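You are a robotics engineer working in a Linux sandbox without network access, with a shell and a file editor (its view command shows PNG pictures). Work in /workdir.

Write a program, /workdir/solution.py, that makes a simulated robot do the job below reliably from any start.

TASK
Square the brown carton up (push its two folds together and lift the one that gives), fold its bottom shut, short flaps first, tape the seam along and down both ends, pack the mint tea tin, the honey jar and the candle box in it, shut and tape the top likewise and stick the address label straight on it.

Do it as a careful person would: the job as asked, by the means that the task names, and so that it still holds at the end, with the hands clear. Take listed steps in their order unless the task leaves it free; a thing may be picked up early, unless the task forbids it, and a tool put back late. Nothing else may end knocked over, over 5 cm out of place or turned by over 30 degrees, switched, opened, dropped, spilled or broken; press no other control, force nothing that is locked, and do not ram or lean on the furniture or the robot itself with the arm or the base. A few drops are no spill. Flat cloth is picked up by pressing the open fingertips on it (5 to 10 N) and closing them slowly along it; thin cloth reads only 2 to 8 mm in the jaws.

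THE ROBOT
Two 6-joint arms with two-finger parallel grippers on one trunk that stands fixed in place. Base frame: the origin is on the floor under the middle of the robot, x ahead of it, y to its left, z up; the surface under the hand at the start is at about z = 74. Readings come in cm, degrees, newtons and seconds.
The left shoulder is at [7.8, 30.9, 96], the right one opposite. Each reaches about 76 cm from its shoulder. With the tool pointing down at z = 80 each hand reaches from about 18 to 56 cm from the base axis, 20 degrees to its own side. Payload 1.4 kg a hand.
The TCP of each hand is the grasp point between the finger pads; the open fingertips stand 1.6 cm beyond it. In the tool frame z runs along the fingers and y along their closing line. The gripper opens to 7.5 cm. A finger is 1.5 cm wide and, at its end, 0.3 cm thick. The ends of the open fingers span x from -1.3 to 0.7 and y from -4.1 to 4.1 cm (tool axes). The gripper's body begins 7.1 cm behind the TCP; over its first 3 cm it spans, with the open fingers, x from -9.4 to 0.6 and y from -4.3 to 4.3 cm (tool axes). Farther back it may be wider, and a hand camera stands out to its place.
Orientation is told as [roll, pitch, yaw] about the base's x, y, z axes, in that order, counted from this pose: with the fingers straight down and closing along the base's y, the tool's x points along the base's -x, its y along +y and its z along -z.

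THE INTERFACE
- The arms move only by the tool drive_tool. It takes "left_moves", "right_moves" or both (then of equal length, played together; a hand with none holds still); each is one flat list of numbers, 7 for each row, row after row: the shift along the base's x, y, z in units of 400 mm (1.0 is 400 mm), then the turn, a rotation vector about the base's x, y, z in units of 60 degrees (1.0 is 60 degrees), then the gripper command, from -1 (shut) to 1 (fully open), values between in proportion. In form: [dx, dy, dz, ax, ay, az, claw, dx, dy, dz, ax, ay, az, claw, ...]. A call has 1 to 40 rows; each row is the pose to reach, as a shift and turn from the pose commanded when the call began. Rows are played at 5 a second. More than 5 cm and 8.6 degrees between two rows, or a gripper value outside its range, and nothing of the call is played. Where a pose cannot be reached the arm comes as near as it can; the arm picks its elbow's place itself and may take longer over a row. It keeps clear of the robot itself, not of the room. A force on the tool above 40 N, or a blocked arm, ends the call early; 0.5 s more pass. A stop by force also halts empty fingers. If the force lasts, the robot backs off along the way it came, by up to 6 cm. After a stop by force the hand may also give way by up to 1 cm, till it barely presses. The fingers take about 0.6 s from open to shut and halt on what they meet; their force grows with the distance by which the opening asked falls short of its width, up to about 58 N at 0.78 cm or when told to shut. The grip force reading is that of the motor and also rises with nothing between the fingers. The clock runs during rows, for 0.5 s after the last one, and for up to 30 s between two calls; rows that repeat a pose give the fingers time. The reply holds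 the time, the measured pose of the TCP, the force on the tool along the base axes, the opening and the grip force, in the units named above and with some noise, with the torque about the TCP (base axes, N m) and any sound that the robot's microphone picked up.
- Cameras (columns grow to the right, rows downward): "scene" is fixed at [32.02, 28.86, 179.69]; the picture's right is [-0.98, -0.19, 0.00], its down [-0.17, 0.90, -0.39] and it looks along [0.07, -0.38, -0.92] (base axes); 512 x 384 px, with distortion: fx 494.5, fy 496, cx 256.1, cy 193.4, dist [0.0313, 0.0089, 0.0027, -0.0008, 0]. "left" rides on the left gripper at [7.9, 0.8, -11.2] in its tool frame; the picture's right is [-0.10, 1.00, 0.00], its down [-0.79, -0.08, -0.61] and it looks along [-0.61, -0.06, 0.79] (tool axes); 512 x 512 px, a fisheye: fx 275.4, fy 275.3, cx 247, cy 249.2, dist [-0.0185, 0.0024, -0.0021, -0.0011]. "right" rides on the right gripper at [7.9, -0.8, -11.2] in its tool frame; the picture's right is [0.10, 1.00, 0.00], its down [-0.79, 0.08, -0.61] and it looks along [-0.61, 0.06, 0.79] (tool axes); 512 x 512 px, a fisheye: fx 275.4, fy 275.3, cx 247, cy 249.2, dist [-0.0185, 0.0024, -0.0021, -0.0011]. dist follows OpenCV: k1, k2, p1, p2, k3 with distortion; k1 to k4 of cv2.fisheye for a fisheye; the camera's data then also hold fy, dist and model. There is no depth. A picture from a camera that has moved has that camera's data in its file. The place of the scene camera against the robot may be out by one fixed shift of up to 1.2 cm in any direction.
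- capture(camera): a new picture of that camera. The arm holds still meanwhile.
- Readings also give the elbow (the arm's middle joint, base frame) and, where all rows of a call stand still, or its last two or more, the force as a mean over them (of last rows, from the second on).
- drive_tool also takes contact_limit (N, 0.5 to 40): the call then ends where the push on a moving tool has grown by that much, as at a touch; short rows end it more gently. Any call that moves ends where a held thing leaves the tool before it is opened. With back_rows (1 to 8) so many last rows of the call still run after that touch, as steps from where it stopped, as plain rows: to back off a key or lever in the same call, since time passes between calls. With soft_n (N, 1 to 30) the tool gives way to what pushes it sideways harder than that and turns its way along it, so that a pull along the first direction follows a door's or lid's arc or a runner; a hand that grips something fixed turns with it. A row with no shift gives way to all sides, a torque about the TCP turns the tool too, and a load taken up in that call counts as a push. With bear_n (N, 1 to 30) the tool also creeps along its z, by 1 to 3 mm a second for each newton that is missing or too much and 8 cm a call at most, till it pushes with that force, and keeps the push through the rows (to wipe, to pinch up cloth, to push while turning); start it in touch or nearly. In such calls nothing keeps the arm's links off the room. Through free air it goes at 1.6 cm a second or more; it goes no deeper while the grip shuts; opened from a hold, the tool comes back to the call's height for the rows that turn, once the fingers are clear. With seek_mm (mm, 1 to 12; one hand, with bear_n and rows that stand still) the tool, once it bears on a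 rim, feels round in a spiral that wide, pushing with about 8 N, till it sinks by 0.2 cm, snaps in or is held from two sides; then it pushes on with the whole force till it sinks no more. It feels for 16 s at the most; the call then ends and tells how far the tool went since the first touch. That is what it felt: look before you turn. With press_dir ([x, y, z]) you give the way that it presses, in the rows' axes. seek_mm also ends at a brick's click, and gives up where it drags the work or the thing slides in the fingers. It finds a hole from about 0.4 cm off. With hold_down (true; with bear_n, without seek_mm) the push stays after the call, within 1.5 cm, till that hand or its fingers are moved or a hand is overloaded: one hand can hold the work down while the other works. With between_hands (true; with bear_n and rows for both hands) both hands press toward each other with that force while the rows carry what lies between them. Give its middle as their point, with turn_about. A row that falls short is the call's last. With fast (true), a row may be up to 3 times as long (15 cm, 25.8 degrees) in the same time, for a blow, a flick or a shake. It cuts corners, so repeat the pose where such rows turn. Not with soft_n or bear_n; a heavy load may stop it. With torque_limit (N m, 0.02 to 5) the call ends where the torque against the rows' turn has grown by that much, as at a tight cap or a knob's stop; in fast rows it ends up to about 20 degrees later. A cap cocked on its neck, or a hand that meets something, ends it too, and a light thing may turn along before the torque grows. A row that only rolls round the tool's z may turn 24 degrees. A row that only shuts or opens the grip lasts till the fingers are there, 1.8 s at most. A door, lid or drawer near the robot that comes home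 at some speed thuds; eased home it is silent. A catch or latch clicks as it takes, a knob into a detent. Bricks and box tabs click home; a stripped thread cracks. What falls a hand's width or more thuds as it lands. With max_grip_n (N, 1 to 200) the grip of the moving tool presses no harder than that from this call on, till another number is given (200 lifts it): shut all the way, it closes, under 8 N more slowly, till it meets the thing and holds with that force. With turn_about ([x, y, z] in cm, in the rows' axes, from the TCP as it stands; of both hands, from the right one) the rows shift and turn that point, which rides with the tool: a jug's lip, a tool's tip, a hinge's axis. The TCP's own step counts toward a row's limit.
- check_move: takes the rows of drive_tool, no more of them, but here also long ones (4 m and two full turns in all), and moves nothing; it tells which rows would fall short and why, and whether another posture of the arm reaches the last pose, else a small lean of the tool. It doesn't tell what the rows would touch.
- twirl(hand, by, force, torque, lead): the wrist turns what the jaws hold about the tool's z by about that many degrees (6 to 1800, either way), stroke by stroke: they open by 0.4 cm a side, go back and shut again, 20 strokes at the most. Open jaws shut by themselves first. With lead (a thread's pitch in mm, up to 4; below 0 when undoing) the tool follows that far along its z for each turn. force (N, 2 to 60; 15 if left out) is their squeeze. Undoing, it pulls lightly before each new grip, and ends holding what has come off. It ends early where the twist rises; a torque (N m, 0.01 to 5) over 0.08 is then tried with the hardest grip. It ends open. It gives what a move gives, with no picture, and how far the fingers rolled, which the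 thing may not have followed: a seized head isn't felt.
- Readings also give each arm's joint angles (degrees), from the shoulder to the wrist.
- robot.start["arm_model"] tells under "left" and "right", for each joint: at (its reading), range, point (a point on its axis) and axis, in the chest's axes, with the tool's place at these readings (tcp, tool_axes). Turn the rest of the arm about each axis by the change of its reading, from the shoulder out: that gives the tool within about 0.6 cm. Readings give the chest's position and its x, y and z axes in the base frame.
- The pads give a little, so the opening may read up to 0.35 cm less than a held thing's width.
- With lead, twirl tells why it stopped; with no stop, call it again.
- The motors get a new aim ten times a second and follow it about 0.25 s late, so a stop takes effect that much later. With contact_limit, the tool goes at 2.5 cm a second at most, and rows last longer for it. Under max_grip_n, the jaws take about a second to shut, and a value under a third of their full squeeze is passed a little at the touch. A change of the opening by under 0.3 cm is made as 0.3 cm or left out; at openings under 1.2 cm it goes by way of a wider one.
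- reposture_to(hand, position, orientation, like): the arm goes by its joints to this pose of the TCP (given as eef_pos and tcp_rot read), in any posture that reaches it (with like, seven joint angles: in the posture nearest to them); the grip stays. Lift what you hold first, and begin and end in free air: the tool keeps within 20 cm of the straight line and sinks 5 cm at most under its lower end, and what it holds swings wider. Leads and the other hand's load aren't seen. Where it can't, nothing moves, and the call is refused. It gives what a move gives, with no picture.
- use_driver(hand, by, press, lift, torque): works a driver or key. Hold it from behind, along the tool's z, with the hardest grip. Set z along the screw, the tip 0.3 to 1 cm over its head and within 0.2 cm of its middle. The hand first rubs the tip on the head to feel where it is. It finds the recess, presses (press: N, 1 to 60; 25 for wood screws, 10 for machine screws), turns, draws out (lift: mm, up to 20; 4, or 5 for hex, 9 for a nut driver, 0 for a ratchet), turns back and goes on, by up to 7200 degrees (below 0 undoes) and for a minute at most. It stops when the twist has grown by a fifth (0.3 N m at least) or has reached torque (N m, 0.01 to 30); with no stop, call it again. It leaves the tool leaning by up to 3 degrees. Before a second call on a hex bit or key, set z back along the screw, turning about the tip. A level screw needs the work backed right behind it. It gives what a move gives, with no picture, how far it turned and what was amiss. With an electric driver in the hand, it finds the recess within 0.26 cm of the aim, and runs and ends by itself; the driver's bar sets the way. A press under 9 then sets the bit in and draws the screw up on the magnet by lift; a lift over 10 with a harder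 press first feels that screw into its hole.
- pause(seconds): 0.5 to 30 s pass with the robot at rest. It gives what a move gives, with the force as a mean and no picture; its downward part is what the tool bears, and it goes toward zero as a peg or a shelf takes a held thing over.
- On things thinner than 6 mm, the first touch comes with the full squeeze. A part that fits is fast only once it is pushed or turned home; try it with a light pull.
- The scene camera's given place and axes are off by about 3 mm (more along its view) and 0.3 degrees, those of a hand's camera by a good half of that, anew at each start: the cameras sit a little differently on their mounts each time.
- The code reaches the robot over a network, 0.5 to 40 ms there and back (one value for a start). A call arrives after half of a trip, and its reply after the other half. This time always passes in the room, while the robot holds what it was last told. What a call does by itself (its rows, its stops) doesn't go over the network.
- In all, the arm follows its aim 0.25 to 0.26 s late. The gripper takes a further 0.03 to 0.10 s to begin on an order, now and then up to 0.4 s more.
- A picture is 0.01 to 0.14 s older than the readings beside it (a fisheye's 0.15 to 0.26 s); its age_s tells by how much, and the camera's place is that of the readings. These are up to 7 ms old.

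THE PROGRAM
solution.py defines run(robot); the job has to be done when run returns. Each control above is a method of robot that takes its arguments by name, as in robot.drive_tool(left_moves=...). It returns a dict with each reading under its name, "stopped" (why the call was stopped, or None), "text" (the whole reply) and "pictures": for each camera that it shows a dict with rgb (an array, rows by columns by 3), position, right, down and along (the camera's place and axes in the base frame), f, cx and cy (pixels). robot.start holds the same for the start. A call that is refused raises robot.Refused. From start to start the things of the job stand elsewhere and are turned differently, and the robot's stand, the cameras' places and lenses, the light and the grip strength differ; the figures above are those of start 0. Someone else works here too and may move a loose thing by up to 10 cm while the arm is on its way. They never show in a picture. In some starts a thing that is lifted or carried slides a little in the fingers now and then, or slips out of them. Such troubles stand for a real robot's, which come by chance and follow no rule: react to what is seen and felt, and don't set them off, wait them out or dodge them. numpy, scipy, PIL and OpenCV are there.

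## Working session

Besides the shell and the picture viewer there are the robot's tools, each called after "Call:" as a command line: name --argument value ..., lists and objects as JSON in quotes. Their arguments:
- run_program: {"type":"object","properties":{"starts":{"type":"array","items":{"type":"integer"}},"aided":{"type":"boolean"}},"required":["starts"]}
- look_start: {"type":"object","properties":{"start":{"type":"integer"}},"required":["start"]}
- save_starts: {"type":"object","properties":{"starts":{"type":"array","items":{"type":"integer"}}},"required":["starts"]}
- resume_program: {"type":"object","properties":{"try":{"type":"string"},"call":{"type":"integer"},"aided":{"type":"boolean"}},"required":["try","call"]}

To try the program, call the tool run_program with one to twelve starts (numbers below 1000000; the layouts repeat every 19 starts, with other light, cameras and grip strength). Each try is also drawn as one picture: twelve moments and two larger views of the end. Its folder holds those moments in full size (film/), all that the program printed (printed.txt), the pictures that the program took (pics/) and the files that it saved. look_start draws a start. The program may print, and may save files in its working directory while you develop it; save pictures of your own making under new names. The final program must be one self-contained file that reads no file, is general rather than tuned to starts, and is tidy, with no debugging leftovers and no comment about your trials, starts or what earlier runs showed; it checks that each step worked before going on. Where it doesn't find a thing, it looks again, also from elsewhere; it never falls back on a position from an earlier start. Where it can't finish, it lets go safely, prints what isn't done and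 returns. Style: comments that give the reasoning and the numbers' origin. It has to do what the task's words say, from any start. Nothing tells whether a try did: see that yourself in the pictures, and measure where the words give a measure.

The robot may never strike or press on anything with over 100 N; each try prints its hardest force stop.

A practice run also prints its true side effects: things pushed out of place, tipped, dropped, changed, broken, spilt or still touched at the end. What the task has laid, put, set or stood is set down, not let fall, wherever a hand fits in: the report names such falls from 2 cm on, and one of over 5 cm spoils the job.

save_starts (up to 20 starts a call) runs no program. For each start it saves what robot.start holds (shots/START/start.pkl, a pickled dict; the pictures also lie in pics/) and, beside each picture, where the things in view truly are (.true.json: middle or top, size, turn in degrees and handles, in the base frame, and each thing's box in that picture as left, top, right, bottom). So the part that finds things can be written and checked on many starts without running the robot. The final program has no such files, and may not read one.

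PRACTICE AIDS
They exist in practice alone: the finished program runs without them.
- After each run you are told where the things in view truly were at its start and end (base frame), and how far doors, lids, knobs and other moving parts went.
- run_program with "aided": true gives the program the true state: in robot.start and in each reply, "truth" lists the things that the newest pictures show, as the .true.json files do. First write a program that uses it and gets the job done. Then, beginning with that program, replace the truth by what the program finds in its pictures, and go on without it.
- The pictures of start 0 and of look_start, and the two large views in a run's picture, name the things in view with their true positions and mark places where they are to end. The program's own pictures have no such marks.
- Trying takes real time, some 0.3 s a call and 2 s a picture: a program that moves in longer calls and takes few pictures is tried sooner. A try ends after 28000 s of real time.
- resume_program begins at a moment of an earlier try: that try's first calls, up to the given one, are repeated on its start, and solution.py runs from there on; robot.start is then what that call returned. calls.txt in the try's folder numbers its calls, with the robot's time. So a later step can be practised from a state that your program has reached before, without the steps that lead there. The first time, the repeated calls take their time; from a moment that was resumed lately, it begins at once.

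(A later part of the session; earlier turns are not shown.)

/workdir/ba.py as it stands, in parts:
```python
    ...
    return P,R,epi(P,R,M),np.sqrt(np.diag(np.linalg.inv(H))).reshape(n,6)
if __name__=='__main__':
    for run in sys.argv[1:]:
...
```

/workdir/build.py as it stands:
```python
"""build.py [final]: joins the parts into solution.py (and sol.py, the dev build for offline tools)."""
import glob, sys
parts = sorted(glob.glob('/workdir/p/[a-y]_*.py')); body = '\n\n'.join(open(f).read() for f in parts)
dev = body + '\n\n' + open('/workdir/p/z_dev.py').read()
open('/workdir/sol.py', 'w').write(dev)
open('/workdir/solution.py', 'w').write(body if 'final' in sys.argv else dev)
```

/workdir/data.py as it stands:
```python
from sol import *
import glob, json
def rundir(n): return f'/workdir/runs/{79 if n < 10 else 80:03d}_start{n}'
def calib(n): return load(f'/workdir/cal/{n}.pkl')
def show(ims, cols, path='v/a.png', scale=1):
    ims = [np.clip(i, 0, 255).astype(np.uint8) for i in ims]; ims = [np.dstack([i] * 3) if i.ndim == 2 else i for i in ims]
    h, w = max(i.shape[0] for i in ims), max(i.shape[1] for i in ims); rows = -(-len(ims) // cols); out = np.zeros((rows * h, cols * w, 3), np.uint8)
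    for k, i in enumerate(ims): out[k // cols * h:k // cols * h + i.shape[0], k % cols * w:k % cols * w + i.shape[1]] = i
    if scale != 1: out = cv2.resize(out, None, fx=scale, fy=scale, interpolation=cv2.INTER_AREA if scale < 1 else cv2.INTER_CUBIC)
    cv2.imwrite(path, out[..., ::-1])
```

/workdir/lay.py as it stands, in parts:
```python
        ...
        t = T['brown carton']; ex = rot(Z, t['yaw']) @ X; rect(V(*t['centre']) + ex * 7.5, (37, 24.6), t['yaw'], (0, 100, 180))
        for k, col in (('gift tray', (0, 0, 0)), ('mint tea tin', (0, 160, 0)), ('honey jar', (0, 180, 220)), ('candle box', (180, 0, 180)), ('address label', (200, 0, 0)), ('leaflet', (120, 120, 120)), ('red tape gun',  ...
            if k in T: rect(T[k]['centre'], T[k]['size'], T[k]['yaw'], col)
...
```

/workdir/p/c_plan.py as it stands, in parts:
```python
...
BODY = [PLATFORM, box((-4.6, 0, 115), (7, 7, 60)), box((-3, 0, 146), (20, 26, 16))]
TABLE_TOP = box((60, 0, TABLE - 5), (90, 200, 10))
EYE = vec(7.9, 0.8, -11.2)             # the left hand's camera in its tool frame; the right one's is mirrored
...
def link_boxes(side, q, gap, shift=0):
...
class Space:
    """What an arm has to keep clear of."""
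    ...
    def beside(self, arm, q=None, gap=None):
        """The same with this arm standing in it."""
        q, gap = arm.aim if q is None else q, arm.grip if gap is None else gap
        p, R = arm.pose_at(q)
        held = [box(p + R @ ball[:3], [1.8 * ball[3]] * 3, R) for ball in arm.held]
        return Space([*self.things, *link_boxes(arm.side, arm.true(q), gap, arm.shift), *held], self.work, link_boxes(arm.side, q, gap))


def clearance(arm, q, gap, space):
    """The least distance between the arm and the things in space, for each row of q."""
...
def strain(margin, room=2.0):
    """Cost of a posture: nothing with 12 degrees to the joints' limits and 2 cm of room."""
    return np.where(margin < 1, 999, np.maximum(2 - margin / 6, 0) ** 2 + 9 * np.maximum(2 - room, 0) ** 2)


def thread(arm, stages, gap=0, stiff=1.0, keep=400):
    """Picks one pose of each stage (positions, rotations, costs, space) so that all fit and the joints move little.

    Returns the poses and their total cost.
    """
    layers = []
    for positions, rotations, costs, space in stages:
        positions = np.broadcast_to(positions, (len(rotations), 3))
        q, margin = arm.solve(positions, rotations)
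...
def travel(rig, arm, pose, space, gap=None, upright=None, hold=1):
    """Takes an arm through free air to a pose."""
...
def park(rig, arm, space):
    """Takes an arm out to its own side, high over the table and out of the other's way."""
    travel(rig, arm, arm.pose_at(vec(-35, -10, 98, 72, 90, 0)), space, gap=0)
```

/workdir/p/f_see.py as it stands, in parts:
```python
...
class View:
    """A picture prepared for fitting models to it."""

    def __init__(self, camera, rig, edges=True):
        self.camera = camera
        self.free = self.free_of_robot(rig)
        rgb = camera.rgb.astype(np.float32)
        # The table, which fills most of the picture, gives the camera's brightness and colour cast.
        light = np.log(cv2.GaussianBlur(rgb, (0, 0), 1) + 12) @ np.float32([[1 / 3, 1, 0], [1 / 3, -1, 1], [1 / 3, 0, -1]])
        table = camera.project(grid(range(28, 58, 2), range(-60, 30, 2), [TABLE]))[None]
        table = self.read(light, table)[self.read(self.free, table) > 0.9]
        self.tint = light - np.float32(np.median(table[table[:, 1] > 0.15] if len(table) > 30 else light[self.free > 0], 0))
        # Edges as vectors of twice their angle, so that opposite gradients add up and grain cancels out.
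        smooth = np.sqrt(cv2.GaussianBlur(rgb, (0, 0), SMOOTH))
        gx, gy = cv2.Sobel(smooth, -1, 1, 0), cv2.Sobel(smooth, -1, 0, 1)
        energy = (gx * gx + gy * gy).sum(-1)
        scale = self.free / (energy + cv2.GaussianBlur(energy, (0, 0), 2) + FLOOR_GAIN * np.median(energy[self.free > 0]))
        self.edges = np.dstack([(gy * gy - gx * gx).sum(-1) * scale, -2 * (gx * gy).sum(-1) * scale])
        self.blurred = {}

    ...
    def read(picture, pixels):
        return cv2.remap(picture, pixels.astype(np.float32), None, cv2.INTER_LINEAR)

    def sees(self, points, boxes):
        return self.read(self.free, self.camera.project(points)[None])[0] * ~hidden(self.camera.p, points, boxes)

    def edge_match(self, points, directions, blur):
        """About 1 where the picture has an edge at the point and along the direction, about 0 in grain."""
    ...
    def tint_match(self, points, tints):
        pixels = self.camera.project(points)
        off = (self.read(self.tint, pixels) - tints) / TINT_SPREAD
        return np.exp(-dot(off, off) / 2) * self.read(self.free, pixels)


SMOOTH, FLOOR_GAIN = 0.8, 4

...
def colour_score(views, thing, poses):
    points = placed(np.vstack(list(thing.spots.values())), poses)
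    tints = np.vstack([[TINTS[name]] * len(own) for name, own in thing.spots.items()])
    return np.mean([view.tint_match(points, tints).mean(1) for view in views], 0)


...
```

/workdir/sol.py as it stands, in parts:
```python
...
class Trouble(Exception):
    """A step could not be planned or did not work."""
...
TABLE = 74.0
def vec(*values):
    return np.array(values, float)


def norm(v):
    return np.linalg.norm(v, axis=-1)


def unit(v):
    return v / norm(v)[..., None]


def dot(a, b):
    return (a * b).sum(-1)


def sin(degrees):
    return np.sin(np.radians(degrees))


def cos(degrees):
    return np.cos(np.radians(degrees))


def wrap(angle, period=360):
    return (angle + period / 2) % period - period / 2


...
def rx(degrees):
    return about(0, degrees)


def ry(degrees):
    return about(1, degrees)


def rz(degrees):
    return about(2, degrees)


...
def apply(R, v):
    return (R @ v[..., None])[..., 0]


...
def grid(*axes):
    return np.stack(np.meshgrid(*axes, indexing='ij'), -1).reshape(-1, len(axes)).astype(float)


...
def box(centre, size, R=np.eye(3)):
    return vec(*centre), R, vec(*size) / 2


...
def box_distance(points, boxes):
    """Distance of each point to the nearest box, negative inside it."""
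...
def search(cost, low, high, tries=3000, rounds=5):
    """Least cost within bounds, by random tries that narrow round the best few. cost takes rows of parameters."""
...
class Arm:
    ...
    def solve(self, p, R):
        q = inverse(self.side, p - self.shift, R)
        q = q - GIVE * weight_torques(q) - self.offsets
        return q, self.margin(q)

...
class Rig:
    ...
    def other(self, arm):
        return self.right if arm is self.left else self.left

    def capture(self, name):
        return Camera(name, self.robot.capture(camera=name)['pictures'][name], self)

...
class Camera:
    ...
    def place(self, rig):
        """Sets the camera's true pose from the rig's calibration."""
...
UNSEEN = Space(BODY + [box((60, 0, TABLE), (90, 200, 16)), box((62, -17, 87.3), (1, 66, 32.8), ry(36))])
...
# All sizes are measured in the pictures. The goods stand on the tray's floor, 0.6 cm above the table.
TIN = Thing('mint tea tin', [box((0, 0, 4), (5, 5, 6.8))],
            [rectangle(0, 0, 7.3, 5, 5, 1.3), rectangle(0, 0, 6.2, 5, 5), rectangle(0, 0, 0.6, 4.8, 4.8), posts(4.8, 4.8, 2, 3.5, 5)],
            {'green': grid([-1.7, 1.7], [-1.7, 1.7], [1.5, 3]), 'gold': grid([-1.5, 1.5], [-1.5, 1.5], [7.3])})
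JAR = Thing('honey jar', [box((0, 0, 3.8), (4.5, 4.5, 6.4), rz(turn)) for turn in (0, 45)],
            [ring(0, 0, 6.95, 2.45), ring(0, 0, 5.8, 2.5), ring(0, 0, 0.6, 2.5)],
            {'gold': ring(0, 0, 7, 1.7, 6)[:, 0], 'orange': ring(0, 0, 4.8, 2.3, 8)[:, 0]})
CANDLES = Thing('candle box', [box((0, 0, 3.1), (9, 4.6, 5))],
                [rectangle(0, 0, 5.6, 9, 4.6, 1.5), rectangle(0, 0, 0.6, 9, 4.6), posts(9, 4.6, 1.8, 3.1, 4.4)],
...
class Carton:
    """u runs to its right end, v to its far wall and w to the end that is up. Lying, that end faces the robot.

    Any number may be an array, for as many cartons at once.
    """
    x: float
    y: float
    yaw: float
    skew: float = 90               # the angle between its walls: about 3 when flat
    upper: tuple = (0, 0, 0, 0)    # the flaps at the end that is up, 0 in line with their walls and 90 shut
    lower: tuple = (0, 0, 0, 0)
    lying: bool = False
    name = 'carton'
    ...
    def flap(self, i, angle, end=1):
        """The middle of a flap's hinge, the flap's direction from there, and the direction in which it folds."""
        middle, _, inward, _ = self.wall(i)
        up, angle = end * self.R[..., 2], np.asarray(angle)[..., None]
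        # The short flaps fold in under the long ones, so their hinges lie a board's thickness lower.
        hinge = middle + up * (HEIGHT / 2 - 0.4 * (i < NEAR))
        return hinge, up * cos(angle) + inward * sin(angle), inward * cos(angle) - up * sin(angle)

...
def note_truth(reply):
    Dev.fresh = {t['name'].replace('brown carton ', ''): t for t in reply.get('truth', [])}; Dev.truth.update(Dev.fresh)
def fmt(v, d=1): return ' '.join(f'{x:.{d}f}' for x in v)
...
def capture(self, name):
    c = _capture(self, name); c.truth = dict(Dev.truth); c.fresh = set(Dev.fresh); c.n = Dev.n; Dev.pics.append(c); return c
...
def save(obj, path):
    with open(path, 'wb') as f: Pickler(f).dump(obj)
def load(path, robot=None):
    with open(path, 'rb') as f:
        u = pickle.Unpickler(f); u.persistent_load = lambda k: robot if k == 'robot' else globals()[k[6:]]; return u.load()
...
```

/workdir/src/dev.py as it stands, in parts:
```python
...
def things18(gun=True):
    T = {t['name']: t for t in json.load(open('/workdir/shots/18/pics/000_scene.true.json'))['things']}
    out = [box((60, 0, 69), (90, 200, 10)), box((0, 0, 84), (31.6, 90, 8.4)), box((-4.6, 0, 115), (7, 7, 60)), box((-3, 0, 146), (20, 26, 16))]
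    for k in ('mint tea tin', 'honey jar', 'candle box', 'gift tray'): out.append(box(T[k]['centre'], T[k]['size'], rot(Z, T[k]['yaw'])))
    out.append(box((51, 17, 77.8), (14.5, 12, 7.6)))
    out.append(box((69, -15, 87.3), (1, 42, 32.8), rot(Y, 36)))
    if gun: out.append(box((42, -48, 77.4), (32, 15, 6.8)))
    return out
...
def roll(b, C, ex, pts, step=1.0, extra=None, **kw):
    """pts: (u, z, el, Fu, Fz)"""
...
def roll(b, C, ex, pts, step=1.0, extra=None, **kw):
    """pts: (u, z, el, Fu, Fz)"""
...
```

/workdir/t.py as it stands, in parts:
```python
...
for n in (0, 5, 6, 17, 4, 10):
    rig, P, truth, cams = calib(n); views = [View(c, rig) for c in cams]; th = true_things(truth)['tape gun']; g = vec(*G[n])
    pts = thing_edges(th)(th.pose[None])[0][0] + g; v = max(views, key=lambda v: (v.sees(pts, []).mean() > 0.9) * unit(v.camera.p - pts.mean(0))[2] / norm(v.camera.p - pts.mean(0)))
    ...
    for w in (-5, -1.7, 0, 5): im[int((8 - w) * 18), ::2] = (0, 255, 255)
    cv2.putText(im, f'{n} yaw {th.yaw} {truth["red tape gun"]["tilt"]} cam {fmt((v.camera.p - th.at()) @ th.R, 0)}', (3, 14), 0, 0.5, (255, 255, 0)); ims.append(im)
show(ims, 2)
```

```bash
cd /workdir && cat > p/e_things.py <<'EOF'
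# ---------------------------------------------------------------- what the things look like

# Colours as brightness, log(red/green) and log(green/blue), each against the table's, as the pictures show them.
TINTS = {'red': (-0.35, 0.72, -0.13), 'crimson': (-0.35, 0.58, -0.33), 'orange': (-0.2, 0.2, 0.48), 'gold': (0.05, -0.08, 0.33),
         'green': (-0.85, -0.5, 0), 'white': (0.45, -0.21, -0.28), 'black': (-0.5, -0.22, -0.31), 'wood': (0, 0, 0)}
TINT_SPREAD = vec(0.45, 0.14, 0.18)


def rectangle(u, v, z, length, width, step=2.5):
    """Points along a level rectangle and its direction there, as an array of (point, direction)."""
    corners = vec(u, v, z) + vec((-1, -1, 0), (1, -1, 0), (1, 1, 0), (-1, 1, 0)) * vec(length, width, 0) / 2
    marks = []
    for a, b in zip(corners, np.roll(corners, -1, 0)):
        count = max(1, round(norm(b - a) / step))
        marks += [(a + (b - a) * t, unit(b - a)) for t in (np.arange(count) + 0.5) / count]
    return np.array(marks)


def ring(u, v, z, radius, count=14):
    turns = rz(np.arange(count) * 360 / count)
    return np.stack([vec(u, v, z) + turns[..., 0] * radius, turns[..., 1]], 1)


def posts(length, width, *heights):
    return np.array([(point, Z) for point in grid([-length / 2, length / 2], [-width / 2, width / 2], heights)])


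def point_of(x, y, z):
    return np.stack(np.broadcast_arrays(x, y, z), -1)


@dataclass
class Thing:
    """A rigid thing, in its own frame: u along it, v across it and the height above the table.

    Its place may be given by arrays, for as many places at once.
    """
    name: str
    solids: list       # boxes that fill it
    marks: list        # its sharp edges, as (point, direction)
    spots: dict        # colour: points that show this colour from most sides
    x: float = 0
    y: float = 0
    yaw: float = 0
    z: float = TABLE

    @property
    def R(self):
        return rz(self.yaw)

    def at(self, u=0.0, v=0.0, z=0.0):
        return point_of(self.x, self.y, self.z) + self.R @ vec(u, v, z)

    def placed(self, points):
        return self.at()[..., None, :] + points @ np.swapaxes(self.R, -1, -2)

    def boxes(self):
        return [(self.at(*centre), self.R @ R, half) for centre, R, half in self.solids]

    def edges(self, pick=slice(None)):
        marks = np.vstack(self.marks)[pick]
        return self.placed(marks[:, 0]), marks[:, 1] @ np.swapaxes(self.R, -1, -2)


# All sizes are measured in the pictures. The goods stand on the tray's floor, 0.6 cm above the table.
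TIN = Thing('mint tea tin', [box((0, 0, 4), (5, 5, 6.8))],
            [rectangle(0, 0, 7.35, 4.9, 4.9, 1.3), rectangle(0, 0, 6.2, 5, 5), rectangle(0, 0, 0.6, 4.8, 4.8), posts(4.8, 4.8, 2, 3.5, 5)],
            {'green': grid([-1.9, 1.9], [-1.9, 1.9], [1.3, 5.3]), 'gold': grid([-1.5, 1.5], [-1.5, 1.5], [7.3])})
JAR = Thing('honey jar', [box((0, 0, 3.8), (4.5, 4.5, 6.4), rz(turn)) for turn in (0, 45)],
            [ring(0, 0, 7, 2.35), ring(0, 0, 5.8, 2.45), ring(0, 0, 0.6, 2.45)],
            {'gold': ring(0, 0, 7, 1.7, 8)[:, 0], 'orange': ring(0, 0, 5, 2.3, 6)[:, 0]})
CANDLES = Thing('candle box', [box((0, 0, 3.1), (9, 4.6, 5))],
                [rectangle(0, 0, 5.6, 9, 4.6, 1.5), rectangle(0, 0, 0.6, 9, 4.6), posts(9, 4.6, 1.8, 3.1, 4.4)],
                {'crimson': grid([-3.7, -1.2, 1.2, 3.7], [-1.6, 1.6], [1.5, 5])})
TRAY = Thing('tray', [box((0, 0, 0.7), (22, 14, 1.4))], [rectangle(0, 0, 0.8, 21.3, 13.4, 1.5)], {})
# The label lies on its feeder and stands 2.4 cm out over its near end.
LABEL = Thing('label', [box((2.6, 0, 3.7), (11.8, 12, 7.4)), box((0, 0, 7.3), (11.4, 7.6, 0.3))], [rectangle(0, 0, 7.5, 11.4, 7.6, 1)],
              {'white': grid([-5.2, -1.5, 2, 5.2], [-3.3, 3.3], [7.5]), 'black': grid([0, 3.5, 7.2], [-4.9, 4.9], [4, 7.3])})
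# The tape gun lies on its side: handle, roll and roller.
GUN = Thing('tape gun', [box((-9.1, -1.65, 2.9), (12.4, 2.4, 3.2)), box((11, -3.2, 2.9), (8.5, 4, 5.6), rz(-35))]
            + [box((3.65, 1.05, 2.9), (10, 4.3, 5), rz(turn)) for turn in (0, 45, 90, 135)],
            [rectangle(-9.1, -1.65, 4.25, 12.2, 2, 1.5), rectangle(-9.1, -1.65, 1.5, 12.2, 2, 1.5), ring(3.65, 1.05, 5.4, 5.3, 20),
             ring(3.65, 1.05, 5.4, 3.7), ring(3.65, 1.05, 0.6, 5.3), ring(13.9, -4.8, 5.7, 1.05, 8)],
            {'red': np.vstack([grid([-14, -11, -8, -5], [-1.65], [2.2, 3.8]), ring(3.65, 1.05, 5.4, 2.3, 4)[:, 0]]),
             'orange': ring(3.65, 1.05, 5, 4.6, 8)[:, 0]})
# The leaflet leans back on its stand; its place is the middle of its foot.
LEAFLET = Thing('leaflet', [box(ry(30.6) @ Z * 15.2, (1, 42, 30.6), ry(30.6))], [rectangle(-15.4, 0, 0, 30, 41.9) @ ry(120.6).T],
                {'white': grid([0], [-20, -10, 0, 10, 20], [1.5, 12, 29]) @ ry(30.6).T, 'wood': grid([-1.5], [-20, -10, 0, 10, 20], [0])})

# The carton between the middle planes of its board.
LENGTH, WIDTH, HEIGHT, FLAP, BOARD = 22.05, 15.3, 9.6, 7.6, 0.35
SHORT, LONG = ('left', 'right'), ('near', 'far')
# Points on its panels' edges: the panel, how far along each of its two sides, and which side the edge runs along.
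# The hinges are left to the walls, and the corners to the long walls.
CARTON_MARKS = np.array([(panel, s, t, 1) for panel in range(12) for t in (1, -1)[:1 + (panel < 4)]
                         for s in np.linspace(-0.85, 0.85, 5 if panel % 4 < 2 else 7)]
                        + [(panel, s, t, 2) for panel in range(2, 12) for s in (1, -1) for t in (-0.6, 0, 0.6)])


@dataclass
class Carton:
    """u runs to its right end, v to its far wall and w to the end that is up. Lying, that end faces the robot.

    Its place and angles may be given by arrays, for as many cartons at once.
    """
    x: float
    y: float
    yaw: float
    skew: float = 90       # the angle between its walls, 3.5 when flat
    left: float = 0        # the flaps at the end that is up: 0 in line with their walls and 90 shut
    right: float = 0
    near: float = 0
    far: float = 0
    under: float = 0       # all flaps at the other end
    lying: bool = False
    name = 'carton'
    spots = {}

    @property
    def R(self):
        return rz(self.yaw) @ rx(90 * self.lying)

    def at(self, u=0.0, v=0.0, w=0.0):
        z = 0.2 + WIDTH / 2 * sin(self.skew) if self.lying else HEIGHT / 2 + max(0.2, FLAP * cos(self.under))
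        return point_of(self.x, self.y, TABLE + z) + self.R @ vec(u, v, w)

    def wall(self, name):
        """The middle of a wall, half its length as a vector, and its inward normal."""
        R = self.R
        along, across = R[..., 0] * LENGTH / 2, apply(R, rz(self.skew)[..., 0]) * WIDTH / 2
        side = -1 if name in ('left', 'near') else 1
        if name in SHORT:
            return self.at() + side * along, across, side * unit(np.cross(R[..., 2], across))
        return self.at() + side * across, along, -side * R[..., 1]

    def flap(self, name, angle, end=1):
        """The middle of a flap's hinge, the flap's direction from there, and the direction in which it folds."""
        middle, _, inward = self.wall(name)
        up, angle = end * self.R[..., 2], np.asarray(angle)[..., None]
        # The short flaps fold in under the long ones, so their hinges lie a board's thickness lower.
        return middle + up * (HEIGHT / 2 - 0.4 * (name in SHORT)), up * cos(angle) + inward * sin(angle), inward * cos(angle) - up * sin(angle)

    def panels(self):
        """The walls, the upper flaps and the other flaps, each as its middle and half of each of its sides."""
        walls, flaps = [], {1: [], -1: []}
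        for name in SHORT + LONG:
            middle, along, _ = self.wall(name)
            walls += [middle, along, self.R[..., 2] * (HEIGHT / 2 - 0.4 * (name in SHORT))]
            for end, angle in ((1, getattr(self, name)), (-1, self.under)):
                hinge, out, _ = self.flap(name, angle, end)
                flaps[end] += [hinge + out * FLAP / 2, along - unit(along) * 0.2, out * FLAP / 2]
        vectors = np.stack(np.broadcast_arrays(*walls, *flaps[1], *flaps[-1]), -2)
        return vectors.reshape(*vectors.shape[:-2], 12, 3, 3)

    def boxes(self):
        return [(middle, np.column_stack([unit(a), unit(b), unit(np.cross(a, b))]), vec(norm(a), norm(b), BOARD / 2))
                for middle, a, b in self.panels()]

    def edges(self, pick=slice(None)):
        panel, s, t, way = CARTON_MARKS[pick].T
        panels, panel = self.panels(), panel.astype(int)
        points = panels[..., panel, 0, :] + s[:, None] * panels[..., panel, 1, :] + t[:, None] * panels[..., panel, 2, :]
        return points, unit(panels)[..., panel, way.astype(int), :]


def boxes_of(things):
    return [solid for thing in things for solid in thing.boxes()]
EOF
python3 - <<'EOF'
s = open('/workdir/p/f_see.py').read()
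s = s[:s.index('SMOOTH, FLOOR_GAIN')].replace('SMOOTH', '0.8').replace('FLOOR_GAIN', '4').replace(', edges=True', '')
s += '''def colour_score(views, thing):
    if not thing.spots:
        return 0
    points = thing.placed(np.vstack(list(thing.spots.values())))
    tints = np.vstack([[TINTS[name]] * len(own) for name, own in thing.spots.items()])
    return np.mean([view.tint_match(points, tints).mean(-1) for view in views], 0)


def vary(model, reach, score, tries):
    """The model with the fields named in reach changed, by no more than that, so that score is highest."""
    now, span = vec(*[getattr(model, name) for name in reach]), vec(*reach.values())

    def cost(x):
        return -np.concatenate([score(replace(model, **dict(zip(reach, part.T)))) for part in np.array_split(x, 1 + len(x) // 3000)])

    best, least = search(cost, now - span, now + span, tries, 4)
    return replace(model, **dict(zip(reach, best))), -least


def fit_edges(views, model, reach, boxes, blur, tries=300, samples=400, colour=0.0):
    """Fits the edges that are in sight as the model stands. A score of 0.5 means that most of them are found."""
    seen = np.array([view.sees(model.edges()[0], boxes + model.boxes()) > 0.9 for view in views])
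    pick = np.flatnonzero(seen.any(0))
    pick = np.random.default_rng(0).permutation(pick)[:samples]
    if len(pick) < 6:
        return model, 0
    seen = seen[:, pick]

    def score(models):
        points, directions = np.broadcast_arrays(*models.edges(pick))
        found = sum(view.edge_match(points[:, own], directions[:, own], blur).sum(1) for view, own in zip(views, seen) if own.any())
        return found / seen.sum() + (colour and colour * colour_score(views, models))

    return vary(model, reach, score, tries)


def locate(views, model, far, turn, others=(), **more):
    """Finds a thing within far cm and turn degrees of where the model has it; more: other fields to fit, and by how much.

    Returns the fitted model and its score.
    """
    boxes = boxes_of(others)
    if far > 2:
        reach, tries = dict(x=far, y=far, yaw=turn), int(far ** 2 * 3 * max(1, turn / 6))
        if model.spots:
            # A thing does not stand in another one: the tin's lid is as golden as the jar's.
            model = vary(model, reach, lambda m: colour_score(views, m) - (box_distance(m.at(z=4), boxes) < 1), tries)[0]
        else:
            model = fit_edges(views, model, reach, boxes, 5, 3 * tries, 50)[0]
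    points = model.edges()[0]
    views = sorted(views, key=lambda view: -view.sees(points, boxes).mean() / norm(view.camera.p - model.at()))[:6]
    reach = dict(x=2, y=2, yaw=min(turn, 200 / norm(points - points.mean(0)).max()), **more)
    model = fit_edges(views, model, reach, boxes, 3.5, 1200, 90, colour=0.5)[0]
    model = fit_edges(views, model, {name: span * 0.3 for name, span in reach.items()}, boxes, 2)[0]
    return fit_edges(views, model, {name: span * 0.12 for name, span in reach.items()}, boxes, 1, 100)


def flap_angle(views, carton, name, low, high):
    """The angle in this range at which the pictures show the flap's edges best, and its score."""
    panel = 4 + (SHORT + LONG).index(name)
    angles = np.arange(low, high + 1, 1.5)
    points, directions = replace(carton, **{name: angles}).edges(CARTON_MARKS[:, 0] == panel)
    boxes = [solid for i, solid in enumerate(carton.boxes()) if i != panel]
    found = seen = 0
    for view in views:
        weights = view.sees(points.reshape(-1, 3), boxes).reshape(len(angles), -1)
        found, seen = found + (view.edge_match(points, directions, 1.5) * weights).sum(1), seen + weights.sum(1)
    score = found / np.maximum(seen, 0.5 * len(views) * points.shape[1])
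    return angles[score.argmax()], score.max()
'''
open('/workdir/p/f_see.py', 'w').write(s)
EOF
cat > p/g_bench.py <<'EOF'
# ---------------------------------------------------------------- the bench: what is known about the table

class Bench:
    """The robot with what it has seen of the table."""

    def __init__(self, rig):
        self.rig, self.left, self.right = rig, rig.left, rig.right
        self.things = {}         # by name, all that stands on the table
        self.bare = None         # for each square cm, the distance to the table's edge or to something unknown

    @property
    def carton(self):
        return self.things['carton']

    def note(self, thing):
        self.things[thing.name] = thing
        return thing

    def others(self, *names):
        return [thing for name, thing in self.things.items() if name not in names]

    def space(self, *without):
        return Space(BODY + [TABLE_TOP] + boxes_of(self.others(*without)))

    def bare_at(self, points):
        x, y = np.clip(np.round(points[..., :2] - (10, -90)).astype(int), 0, (69, 139)).T
        return self.bare[x, y].T

    def view(self, arm, target, space, way=None, distance=36.0):
        """A hand camera's picture of the target, if possible from this direction."""
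        rig = self.rig
        space = space.beside(rig.other(arm))
        blockers = link_boxes(-arm.side, rig.other(arm).q, 0) + BODY

        def poses(x):
            sight = rz(x[:, 0]) @ ry(90 + x[:, 1])
            # The fingers cover the picture's lower half; what lies 12 degrees off the tool's axis is in the clear.
            R = sight @ rz(x[:, 2]) @ ry(12)
            eye = target - sight[..., 2] * x[:, 3:]
            return eye - R @ (EYE * (1, arm.side, 1)), R, eye

        def cost(x):
            p, R, eye = poses(x)
            q = arm.solve(p, R)[0]
            wish = ((x[:, 3] - distance) / 6) ** 2 + (norm(q - arm.aim) / 120) ** 2
            wish += 12 * (1 - unit(eye - target) @ (Z if way is None else unit(way)))
            line = target + np.linspace(0.2, 1, 6)[:, None, None] * (eye - target)
            return posture_cost(arm, p, R, arm.grip, space, wish + 5 * (box_distance(line, blockers).min(0) < 4), room=4, keep=120)

        x, least = search(cost, (-180, 25, -180, 0.7 * distance), (180, 90, 180, 1.4 * distance), 2500, 3)
        if least > 200:
            raise Trouble(f'the {arm.name} camera cannot be brought to bear')
        p, R, _ = poses(x[None])
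        travel(rig, arm, (p[0], R[0]), space, hold=3)
        return rig.capture(arm.name)

    def survey_pictures(self):
        """Pictures from above of each arm's side of the table."""
        cameras = []
        for arm, targets in ((self.left, ((36, 16), (42, -8))), (self.right, ((40, -26), (38, -54)))):
            cameras += [self.view(arm, vec(*target, TABLE + 3), UNSEEN, distance=42) for target in targets]
            park(self.rig, arm, UNSEEN)
        return cameras

    def find_all(self, cameras):
        """Finds everything, in the parts of the table that the arms can work in. The last four cameras look from above."""
        rig, views = self.rig, [View(camera, self.rig) for camera in cameras]

        def find(model, where, far, turn, least=0.3, **more):
            guess = replace(model, **dict(zip(('x', 'y', 'yaw'), where)))
            near = sorted(views, key=lambda view: -view.sees(guess.at() + grid([-1, 0, 1], [-1, 0, 1], [0]) * far * 0.7, []).mean()
                          * unit(view.camera.p - guess.at())[2] / norm(view.camera.p - guess.at()) ** 0.5)
            found = locate(near[:5], guess, far, turn, self.others(model.name), **more)[0]
            found, score = locate(views, found, 0, min(turn, 10), self.others(model.name), **more)
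            if score < least:
                raise Trouble(f'the {model.name} is not to be seen')
            return self.note(found)

        # Matching pictures with one another leaves the height of the whole open by a centimetre or two; the label settles it.
        label = find(LABEL, (50, 14, 0), 24, 50, z=2)
        drop = Z * (label.z - TABLE)
        rig.scene_shift, rig.left.shift, rig.right.shift = rig.scene_shift - drop, rig.left.shift - drop, rig.right.shift - drop
        for camera in cameras:
            camera.place(rig)
        self.note(replace(label, z=TABLE))
        find(LEAFLET, (60, -17, 0), 20, 20)
        find(GUN, (40, -54, 0), 22, 50)
        find(Carton(0, 0, 0, 3.5, lying=True), (38, -24, -95), 20, 40, least=0.2)
        candles, tin = find(CANDLES, (36, 16, 0), 26, 90), find(TIN, (36, 16, 0), 26, 45)
        middle, row = (candles.at() + tin.at()) / 2, candles.at() - tin.at()
        jar = find(JAR, (*middle[:2], 0), 12, 0, least=0.25)
        find(TRAY, (jar.x, jar.y, math.degrees(math.atan2(row[1], row[0]))), 4, 12, least=0.2)
        self.map_table(views)

    def map_table(self, views):
        """Bare table is what looks like wood from some side, or lies under a known thing."""
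        cells = grid(range(10, 80), range(-90, 50), [TABLE]).reshape(70, 140, 3)
        wood = np.sort([view.tint_match(cells, 0) for view in views], 0)[-2] > 0.55
        known = box_distance(cells + Z, boxes_of(self.others('carton'))) < 2.5
        bare = cv2.morphologyEx(np.uint8((wood | known) & (cells[..., 0] > 16)), cv2.MORPH_CLOSE, np.ones((3, 3)))
        self.bare = cv2.distanceTransform(np.pad(bare, 1), cv2.DIST_L2, 3)[1:-1, 1:-1]
EOF
python3 - <<'EOF'
s = open('/workdir/p/c_plan.py').read()
s = s.replace('''def thread(arm''', '''def posture_cost(arm, p, R, gap, space, wish=0, room=2.0, keep=300):
    """The cost of each pose, on top of wish. Clearance is dear, so all but the most promising are ruled out."""
    q, margin = arm.solve(p, R)
    cost = strain(margin) + wish
    best = np.argsort(cost)[:keep]
    total = cost + 999
    total[best] = cost[best] + 9 * np.maximum(room - clearance(arm, q[best], gap, space), 0) ** 2
    return total


def thread(arm''')
open('/workdir/p/c_plan.py', 'w').write(s)
EOF
python3 build.py; cat > statics.py <<'EOF'
from data import *
TR = {'mint tea tin': (TIN, 0), 'honey jar': (JAR, 0), 'candle box': (CANDLES, 0), 'gift tray': (TRAY, 0), 'address label': (LABEL, 90), 'red tape gun': (GUN, 0), 'leaflet': (LEAFLET, 90)}
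PERIOD = {'mint tea tin': 90, 'honey jar': 1e-3, 'candle box': 180, 'tray': 180}
def true_things(truth):
    out = {}
    for k, (th, dy) in TR.items():
        t = truth[k]; c = vec(*t['centre']); yaw = t['yaw'] + dy
        if k == 'leaflet': c = c - rz(yaw) @ X * 9.85
        out[th.name] = replace(th, x=c[0], y=c[1], yaw=yaw)
    t = truth['brown carton']; c = vec(*t['centre']) + rz(t['yaw']) @ X * 7.55; out['carton'] = Carton(c[0], c[1], t['yaw'], 3.5, lying=True)
    return out
if __name__ == '__main__':
  import sol
  _l = sol.locate; S = {}
  def loc(*a, **k): r = _l(*a, **k); S[r[0].name] = r[1]; return r
  sol.locate = loc
  for n in map(int, sys.argv[1:]):
    rig, P, truth, cams = calib(n); b = Bench(rig); t0 = time.process_time(); T = true_things(truth)
    try: b.find_all(cams)
    except Trouble as e: print('   !!', e)
    E = {k: vec(t.x - T[k].x, t.y - T[k].y, wrap(t.yaw - T[k].yaw, PERIOD.get(k, 360))) for k, t in b.things.items()}; g = np.median(list(E.values()), 0) * (1, 1, 0)
    print(n, '%.0fs' % (time.process_time() - t0), fmt(g[:2]), *[f'| {k[:3]} {fmt(e - g)} ({S[k]:.2f})' for k, e in E.items()], flush=True)
    save(b, f'cal/bench{n}.pkl')
EOF
export OMP_NUM_THREADS=1; (python3 statics.py 0 1 2 3 4 5 6 7 8 9 > a.txt 2>&1 & python3 statics.py 10 11 12 13 14 15 16 17 18 > b.txt 2>&1; wait); cat a.txt b.txt
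```

```text
0 5s 0.8 0.6 | lab 0.0 0.0 0.3 (0.85) | lea -0.1 0.1 0.8 (0.94) | tap 0.3 0.1 1.3 (0.68) | car -0.0 0.2 0.1 (0.58) | can 0.0 -0.0 0.7 (0.66) | min -0.1 -0.1 0.1 (0.60) | hon 0.1 -0.1 0.0 (0.57) | tra -0.2 -0.1 0.2 (0.77)
   !! the mint tea tin is not to be seen
1 4s -0.3 -0.2 | lab 0.0 0.0 0.5 (0.85) | lea 1.6 10.8 0.1 (0.49) | tap 0.1 -0.0 1.3 (0.67) | car -0.1 0.4 -0.5 (0.51) | can -0.0 -0.1 0.1 (0.63)
2 5s -0.2 0.0 | lab 0.0 0.1 1.0 (0.88) | lea 0.1 0.2 0.4 (0.87) | tap 0.6 -0.2 1.8 (0.68) | car 0.1 0.2 -0.0 (0.59) | can -0.1 -0.1 0.3 (0.67) | min -0.1 -0.1 -0.2 (0.58) | hon -0.0 -0.1 0.0 (0.52) | tra -0.3 0.1 -0.0 (0.81)
3 5s -0.3 -0.5 | lab -0.0 0.0 0.2 (0.88) | lea -0.0 0.2 0.4 (0.94) | tap 0.5 -0.1 1.8 (0.65) | car 0.2 0.3 0.2 (0.51) | can 0.0 -0.2 0.6 (0.71) | min -0.0 -0.0 -0.2 (0.53) | hon 0.1 -0.2 0.0 (0.56) | tra -0.4 0.2 0.5 (0.76)
4 5s -0.1 -0.7 | lab 0.1 -0.0 -0.7 (0.83) | lea -0.3 -0.1 0.1 (0.86) | tap -0.1 -0.1 1.0 (0.64) | car -0.2 0.1 -0.4 (0.52) | can 0.1 0.0 0.1 (0.65) | min 0.3 -0.0 -0.1 (0.58) | hon 0.3 0.0 0.0 (0.54) | tra -0.1 0.0 -0.4 (0.81)
   !! the candle box is not to be seen
5 4s 0.0 0.8 | lab 0.1 -0.1 -0.9 (0.85) | lea -0.1 -0.2 -0.3 (0.90) | tap 0.1 0.1 0.5 (0.62) | car -0.1 0.2 -0.6 (0.55)
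6 5s 0.1 0.1 | lab -0.0 -0.2 -0.7 (0.87) | lea 0.3 10.5 0.0 (0.46) | tap -0.2 0.1 0.9 (0.66) | car -0.3 0.1 -0.3 (0.62) | can 0.0 -0.1 -0.9 (0.70) | min 0.3 -0.2 0.9 (0.54) | hon 0.1 -0.1 0.0 (0.61) | tra -0.0 0.2 -0.7 (0.75)
7 4s -1.0 -0.1 | lab -0.0 -0.1 -0.1 (0.92) | lea -0.0 0.1 0.2 (0.89) | tap 0.1 0.3 -2.2 (0.61) | car -0.1 0.3 0.1 (0.58) | can 0.0 -0.2 -0.0 (0.69) | min 0.1 -0.3 0.4 (0.59) | hon 0.0 -0.1 0.0 (0.55) | tra -0.4 0.7 -0.3 (0.91)
8 5s 0.1 -0.0 | lab 0.0 0.0 0.3 (0.85) | lea -0.0 0.1 -0.4 (0.82) | tap 0.0 -0.3 -0.0 (0.60) | car 0.0 0.2 -0.3 (0.53) | can -0.1 -0.1 -0.1 (0.76) | min -0.0 -0.1 -0.7 (0.60) | hon 0.0 -0.0 0.0 (0.59) | tra -0.0 0.1 -0.5 (0.79)
9 5s 0.2 -0.1 | lab 0.2 -0.0 0.3 (0.84) | lea -0.1 0.3 -0.2 (0.95) | tap 0.0 -0.1 -0.8 (0.57) | car -0.1 0.2 0.1 (0.60) | can 0.1 -0.0 0.3 (0.66) | min -0.0 -0.0 -0.8 (0.57) | hon 0.1 0.0 0.0 (0.55) | tra -0.1 0.6 -0.3 (0.83)
10 5s 0.0 -0.0 | lab 0.1 -0.0 -0.7 (0.78) | lea -1.1 10.7 -0.5 (0.47) | tap -0.1 -0.2 0.6 (0.68) | car -0.2 0.1 0.1 (0.53) | can 0.0 0.0 0.2 (0.73) | min -0.0 -0.1 1.1 (0.51) | hon 0.1 -0.0 -0.0 (0.59) | tra 0.3 0.0 0.5 (0.83)
   !! the mint tea tin is not to be seen
11 4s -0.0 0.6 | lab 0.1 -0.0 -0.7 (0.85) | lea -0.4 -10.8 0.1 (0.49) | tap 0.0 0.0 0.9 (0.70) | car -0.1 0.4 -0.2 (0.47) | can 0.0 0.1 0.0 (0.66)
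   !! the mint tea tin is not to be seen
12 4s 0.0 0.6 | lab 0.0 -0.1 -0.1 (0.88) | lea -0.1 0.1 -0.5 (0.87) | tap 0.1 0.0 -0.1 (0.76) | car -0.1 0.2 -0.3 (0.55) | can 0.1 -0.1 0.4 (0.72)
13 5s -0.1 -0.2 | lab 0.0 -0.1 -0.5 (0.88) | lea -0.2 -0.0 0.3 (0.91) | tap -0.2 0.0 1.5 (0.53) | car -0.1 0.4 -0.5 (0.51) | can 0.1 0.0 0.2 (0.73) | min 0.2 0.0 0.7 (0.57) | hon 0.1 -0.0 0.0 (0.56) | tra -0.0 -0.0 -0.2 (0.75)
14 5s -0.4 0.3 | lab 0.1 -0.1 0.2 (0.84) | lea -0.9 11.0 -0.8 (0.49) | tap -0.4 -0.3 0.7 (0.64) | car -0.4 0.4 -0.4 (0.55) | can 0.1 -0.1 -0.2 (0.75) | min -0.1 -0.0 0.5 (0.58) | hon 0.1 0.0 0.0 (0.56) | tra 0.1 0.4 -0.4 (0.73)
15 5s -0.6 -0.9 | lab 0.1 -0.1 -0.0 (0.81) | lea -0.1 0.2 -0.5 (0.90) | tap -0.1 -0.1 1.0 (0.66) | car -0.1 0.3 -0.0 (0.48) | can 0.2 -0.0 0.3 (0.71) | min 0.2 0.0 -0.8 (0.50) | hon 0.2 -0.0 0.0 (0.59) | tra -0.2 0.4 -0.4 (0.79)
16 5s -0.3 -0.0 | lab -0.0 -0.1 0.2 (0.85) | lea -0.2 0.1 -0.1 (0.98) | tap 0.2 0.2 1.2 (0.71) | car -0.1 0.4 -0.1 (0.56) | can -0.0 -0.2 0.5 (0.74) | min 0.1 -0.2 -0.3 (0.58) | hon 0.1 -0.2 0.0 (0.62) | tra 0.0 0.1 -0.3 (0.74)
17 5s -0.1 0.2 | lab -0.1 -0.1 -0.5 (0.88) | lea -1.7 10.4 0.3 (0.43) | tap -0.1 -0.1 0.6 (0.69) | car -0.2 0.2 -0.1 (0.56) | can 0.1 0.0 -0.1 (0.59) | min 0.2 -0.1 0.3 (0.56) | hon 0.3 0.0 -0.0 (0.51) | tra 0.1 -0.0 -0.8 (0.82)
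18 5s -0.5 0.3 | lab -0.0 -0.0 0.4 (0.87) | lea 0.0 0.2 0.1 (0.85) | tap -0.0 0.2 1.2 (0.54) | car 0.0 0.1 -0.6 (0.44) | can -0.0 -0.2 0.3 (0.73) | min 0.0 -0.1 0.9 (0.61) | hon 0.0 -0.1 0.0 (0.58) | tra -0.5 0.0 0.2 (0.72)
```

```bash
cd /workdir && cat > ed.py <<'EOF'
def sub(path, a, b, count=1):
    path = '/workdir/p/' + path if '/' not in path else path
    s = open(path).read(); assert a in s, (path, a[:80]); open(path, 'w').write(s.replace(a, b) if count == 0 else s.replace(a, b, count))
def cut(path, start, end, new):
    """replaces from the start marker up to (not including) the end marker; end None: to the file's end"""
    path = '/workdir/p/' + path; s = open(path).read(); i = s.index(start); j = len(s) if end is None else s.index(end, i + 1)
    open(path, 'w').write(s[:i] + new + s[j:])
EOF
python3 - <<'EOF'
from ed import *
sub('e_things.py', """{'white': grid([0], [-20, -10, 0, 10, 20], [1.5, 12, 29]) @ ry(30.6).T, 'wood': grid([-1.5], [-20, -10, 0, 10, 20], [0])})""",
 """{'white': grid([0], [-19.5, -10, 10, 19.5], [1.5, 5, 29]) @ ry(30.6).T, 'wood': np.vstack([grid([-1.5], [-19, 0, 19], [0]), grid([0.5, 2], [-23, 23], [0])])})""")
sub('f_see.py', """        return np.exp(-dot(off, off) / 2) * self.read(self.free, pixels)""", """        free = self.read(self.free, pixels)
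        return np.exp(-dot(off, off) / 2) * free, free""")
sub('f_see.py', """    return np.mean([view.tint_match(points, tints).mean(-1) for view in views], 0)""", """    match, seen = sum(np.array(view.tint_match(points, tints)) for view in views)
    return (match / (seen + 1)).mean(-1)""")
sub('g_bench.py', "view.tint_match(cells, 0) for", "view.tint_match(cells, 0)[0] for")
cut('g_bench.py', "            near = sorted(views", "            found, score", """            region = guess.at() + grid([-1, 0, 1], [-1, 0, 1], [0]) * far * 0.7
            # Each part of the region is searched in the views that show it best.
            quality = np.array([view.sees(region, []) * unit(view.camera.p - region)[:, 2] / norm(view.camera.p - region) for view in views])
            found = locate([views[i] for i in np.unique(np.argsort(-quality, 0)[:2])], guess, far, turn, self.others(model.name), **more)[0]
""")
EOF
python3 build.py; export OMP_NUM_THREADS=1; (python3 statics.py 0 1 2 3 4 5 6 7 8 9 > a.txt 2>&1 & python3 statics.py 10 11 12 13 14 15 16 17 18 > b.txt 2>&1; wait); cat a.txt b.txt | sed 's/| lab[^|]*//; s/| tra.*//' | cut -c1-170
cat > plot.py <<'EOF'
from statics import *
def plan_view(b, extra=(), s=3):
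    im = np.full((70 * s, 140 * s, 3), 40, np.uint8); im[cv2.resize(b.bare, None, fx=s, fy=s) > 0.5] = (200, 170, 120)
    def draw(boxes, col):
        for c, R, h in boxes:
            P = c + grid(*[(-1, 1)] * 3) * h @ R.T; cv2.polylines(im, [cv2.convexHull(np.int32((P[:, 1::-1] - (-90, 10)) * s))], True, col)
    draw(boxes_of(b.things.values()), (0, 0, 0))
    for things, col in extra: draw(boxes_of(things), col)
    return np.ascontiguousarray(im[::-1, ::-1])
if __name__ == '__main__':
    ims = []
    for n in range(19): im = plan_view(load(f'cal/bench{n}.pkl'), s=2); cv2.putText(im, str(n), (2, 14), 0, 0.5, (255, 255, 0)); ims.append(im)
    show(ims, 4)
EOF
python3 plot.py
```

```text
0 6s 0.8 0.6 | lea -0.1 0.1 0.7 (0.94) | tap 0.3 0.1 1.3 (0.68) | car -0.0 0.2 0.1 (0.58) | can 0.0 -0.0 0.6 (0.66) | min -0.1 -0.1 0.2 (0.60) | hon 0.1 -0.1 0.0 (0.57) 
1 6s -0.3 -0.3 | lea -0.2 0.3 0.2 (0.87) | tap 0.1 0.0 1.4 (0.67) | car -0.1 0.5 -0.5 (0.51) | can -0.0 -0.0 0.0 (0.63) | min 0.1 -0.2 0.7 (0.57) | hon 0.0 -0.1 0.0 (0.56
2 6s -0.3 0.1 | lea 0.1 0.2 0.4 (0.88) | tap 0.6 -0.3 1.7 (0.65) | car 0.1 0.2 0.0 (0.59) | can -0.1 -0.1 0.2 (0.67) | min -0.1 -0.1 -0.3 (0.58) | hon -0.0 -0.1 0.0 (0.52
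3 6s -0.3 -0.5 | lea -0.0 0.2 0.4 (0.94) | tap 0.5 -0.1 1.8 (0.65) | car 0.2 0.3 0.2 (0.51) | can 0.0 -0.2 0.6 (0.71) | min -0.0 -0.0 -0.2 (0.53) | hon 0.1 -0.2 0.0 (0.56
4 6s -0.1 -0.7 | lea -0.3 -0.1 0.1 (0.86) | tap -0.1 -0.1 1.1 (0.64) | car -0.2 0.1 -0.4 (0.52) | can 0.1 0.0 0.2 (0.65) | min 0.3 -0.0 0.2 (0.58) | hon 0.3 0.1 0.0 (0.54
5 6s 0.3 0.8 | lea -0.0 -10.8 -0.7 (0.43) | tap -0.2 0.0 0.4 (0.62) | car -0.4 0.1 -0.6 (0.55) | can 0.1 -0.0 -0.4 (0.65) | min 0.2 -0.0 0.8 (0.53) | hon 0.1 0.0 0.0 (0.6
6 6s 0.2 -0.0 | lea -0.2 0.0 0.0 (0.90) | tap -0.2 0.1 1.1 (0.66) | car -0.3 0.2 -0.4 (0.62) | can -0.0 -0.0 -0.9 (0.68) | min 0.2 -0.1 1.4 (0.55) | hon 0.1 -0.0 0.0 (0.6
7 5s -0.9 -0.2 | lea 1.1 -2.5 5.5 (0.40) | tap 0.2 0.3 1.4 (0.67) | car -0.2 0.4 0.1 (0.58) | can -0.0 -0.1 -0.1 (0.69) | min 0.1 -0.2 0.3 (0.59) | hon 0.0 -0.0 0.0 (0.55
8 6s 0.1 -0.0 | lea 0.0 0.1 -0.3 (0.82) | tap 0.0 -0.3 -0.0 (0.60) | car -0.0 0.3 -0.3 (0.53) | can -0.1 -0.1 -0.1 (0.76) | min -0.0 -0.1 -0.9 (0.60) | hon 0.0 -0.0 0.0 (
9 6s 0.2 -0.1 | lea -0.1 0.3 -0.2 (0.95) | tap 0.0 -0.1 -0.8 (0.57) | car -0.1 0.2 0.1 (0.60) | can 0.0 -0.0 0.3 (0.66) | min -0.0 -0.0 -0.7 (0.57) | hon 0.1 0.0 0.0 (0.5
10 6s 0.1 -0.0 | lea -0.6 4.7 -0.4 (0.47) | tap -0.1 -0.2 0.8 (0.70) | car -0.2 0.1 0.1 (0.53) | can 0.0 0.0 0.3 (0.73) | min -0.0 -0.1 1.4 (0.51) | hon 0.1 -0.0 -0.0 (0.
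11 6s 0.0 0.6 | lea -0.1 -0.1 0.4 (0.89) | tap -0.0 -0.0 0.9 (0.70) | car -0.2 0.4 -0.2 (0.47) | can -0.1 0.1 -0.0 (0.66) | min 0.0 0.1 0.7 (0.47) | hon 0.2 -0.0 0.0 (0.6
   !! the leaflet is not to be seen
12 2s 0.0 0.5 
13 6s -0.1 -0.2 | lea -0.2 0.0 0.2 (0.91) | tap -0.2 0.0 1.4 (0.53) | car -0.1 0.3 -0.6 (0.48) | can 0.1 0.1 0.0 (0.73) | min 0.2 -0.0 1.1 (0.59) | hon 0.2 -0.0 0.0 (0.56
14 6s -0.4 0.3 | lea -0.3 0.3 -0.6 (0.92) | tap -0.4 -0.3 0.7 (0.64) | car -0.4 0.4 -0.4 (0.55) | can 0.1 -0.0 -0.2 (0.74) | min -0.1 -0.0 0.3 (0.58) | hon 0.1 0.0 0.0 (0
15 6s -0.6 -1.0 | lea -0.1 0.2 -0.4 (0.90) | tap -0.1 -0.1 1.0 (0.66) | car -0.1 0.3 -0.0 (0.48) | can 0.2 -0.0 0.3 (0.71) | min 0.3 -0.0 -0.6 (0.49) | hon 0.3 0.0 0.0 (0
16 6s -0.3 -0.0 | lea -0.2 0.1 -0.1 (0.98) | tap 0.2 0.2 1.2 (0.71) | car -0.1 0.4 -0.1 (0.55) | can -0.0 -0.2 0.6 (0.74) | min 0.1 -0.2 -0.7 (0.58) | hon 0.1 -0.2 0.0 (0
17 6s -0.1 0.1 | lea -0.3 -0.0 0.0 (0.91) | tap -0.1 -0.0 0.6 (0.69) | car -8.3 -2.3 -1.5 (0.33) | can 0.1 0.1 -0.1 (0.58) | min 0.2 0.0 0.2 (0.56) | hon 0.3 0.1 -0.0 (0.
18 6s -0.4 0.3 | lea 0.7 11.1 -2.8 (0.36) | tap 0.1 0.2 1.2 (0.52) | car -0.0 0.1 -0.6 (0.44) | can -0.0 -0.2 0.3 (0.73) | min 0.0 -0.1 0.6 (0.60) | hon 0.0 -0.2 0.0 (0.5Traceback (most recent call last):
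  File "/workdir/plot.py", line 12, in <module>
    for n in range(19): im = plan_view(load(f'cal/bench{n}.pkl'), s=2); cv2.putText(im, str(n), (2, 14), 0, 0.5, (255, 255, 0)); ims.append(im)
                             ~~~~~~~~~^^^^^^^^^^^^^^^^^^^^^^^^^^^^^^^^
  File "/workdir/plot.py", line 3, in plan_view
    im = np.full((70 * s, 140 * s, 3), 40, np.uint8); im[cv2.resize(b.bare, None, fx=s, fy=s) > 0.5] = (200, 170, 120)
                                                         ~~~~~~~~~~^^^^^^^^^^^^^^^^^^^^^^^^^^
cv2.error: OpenCV(4.12.0) /io/opencv/modules/imgproc/src/resize.cpp:4208: error: (-215:Assertion failed) !ssize.empty() in function 'resize'
```

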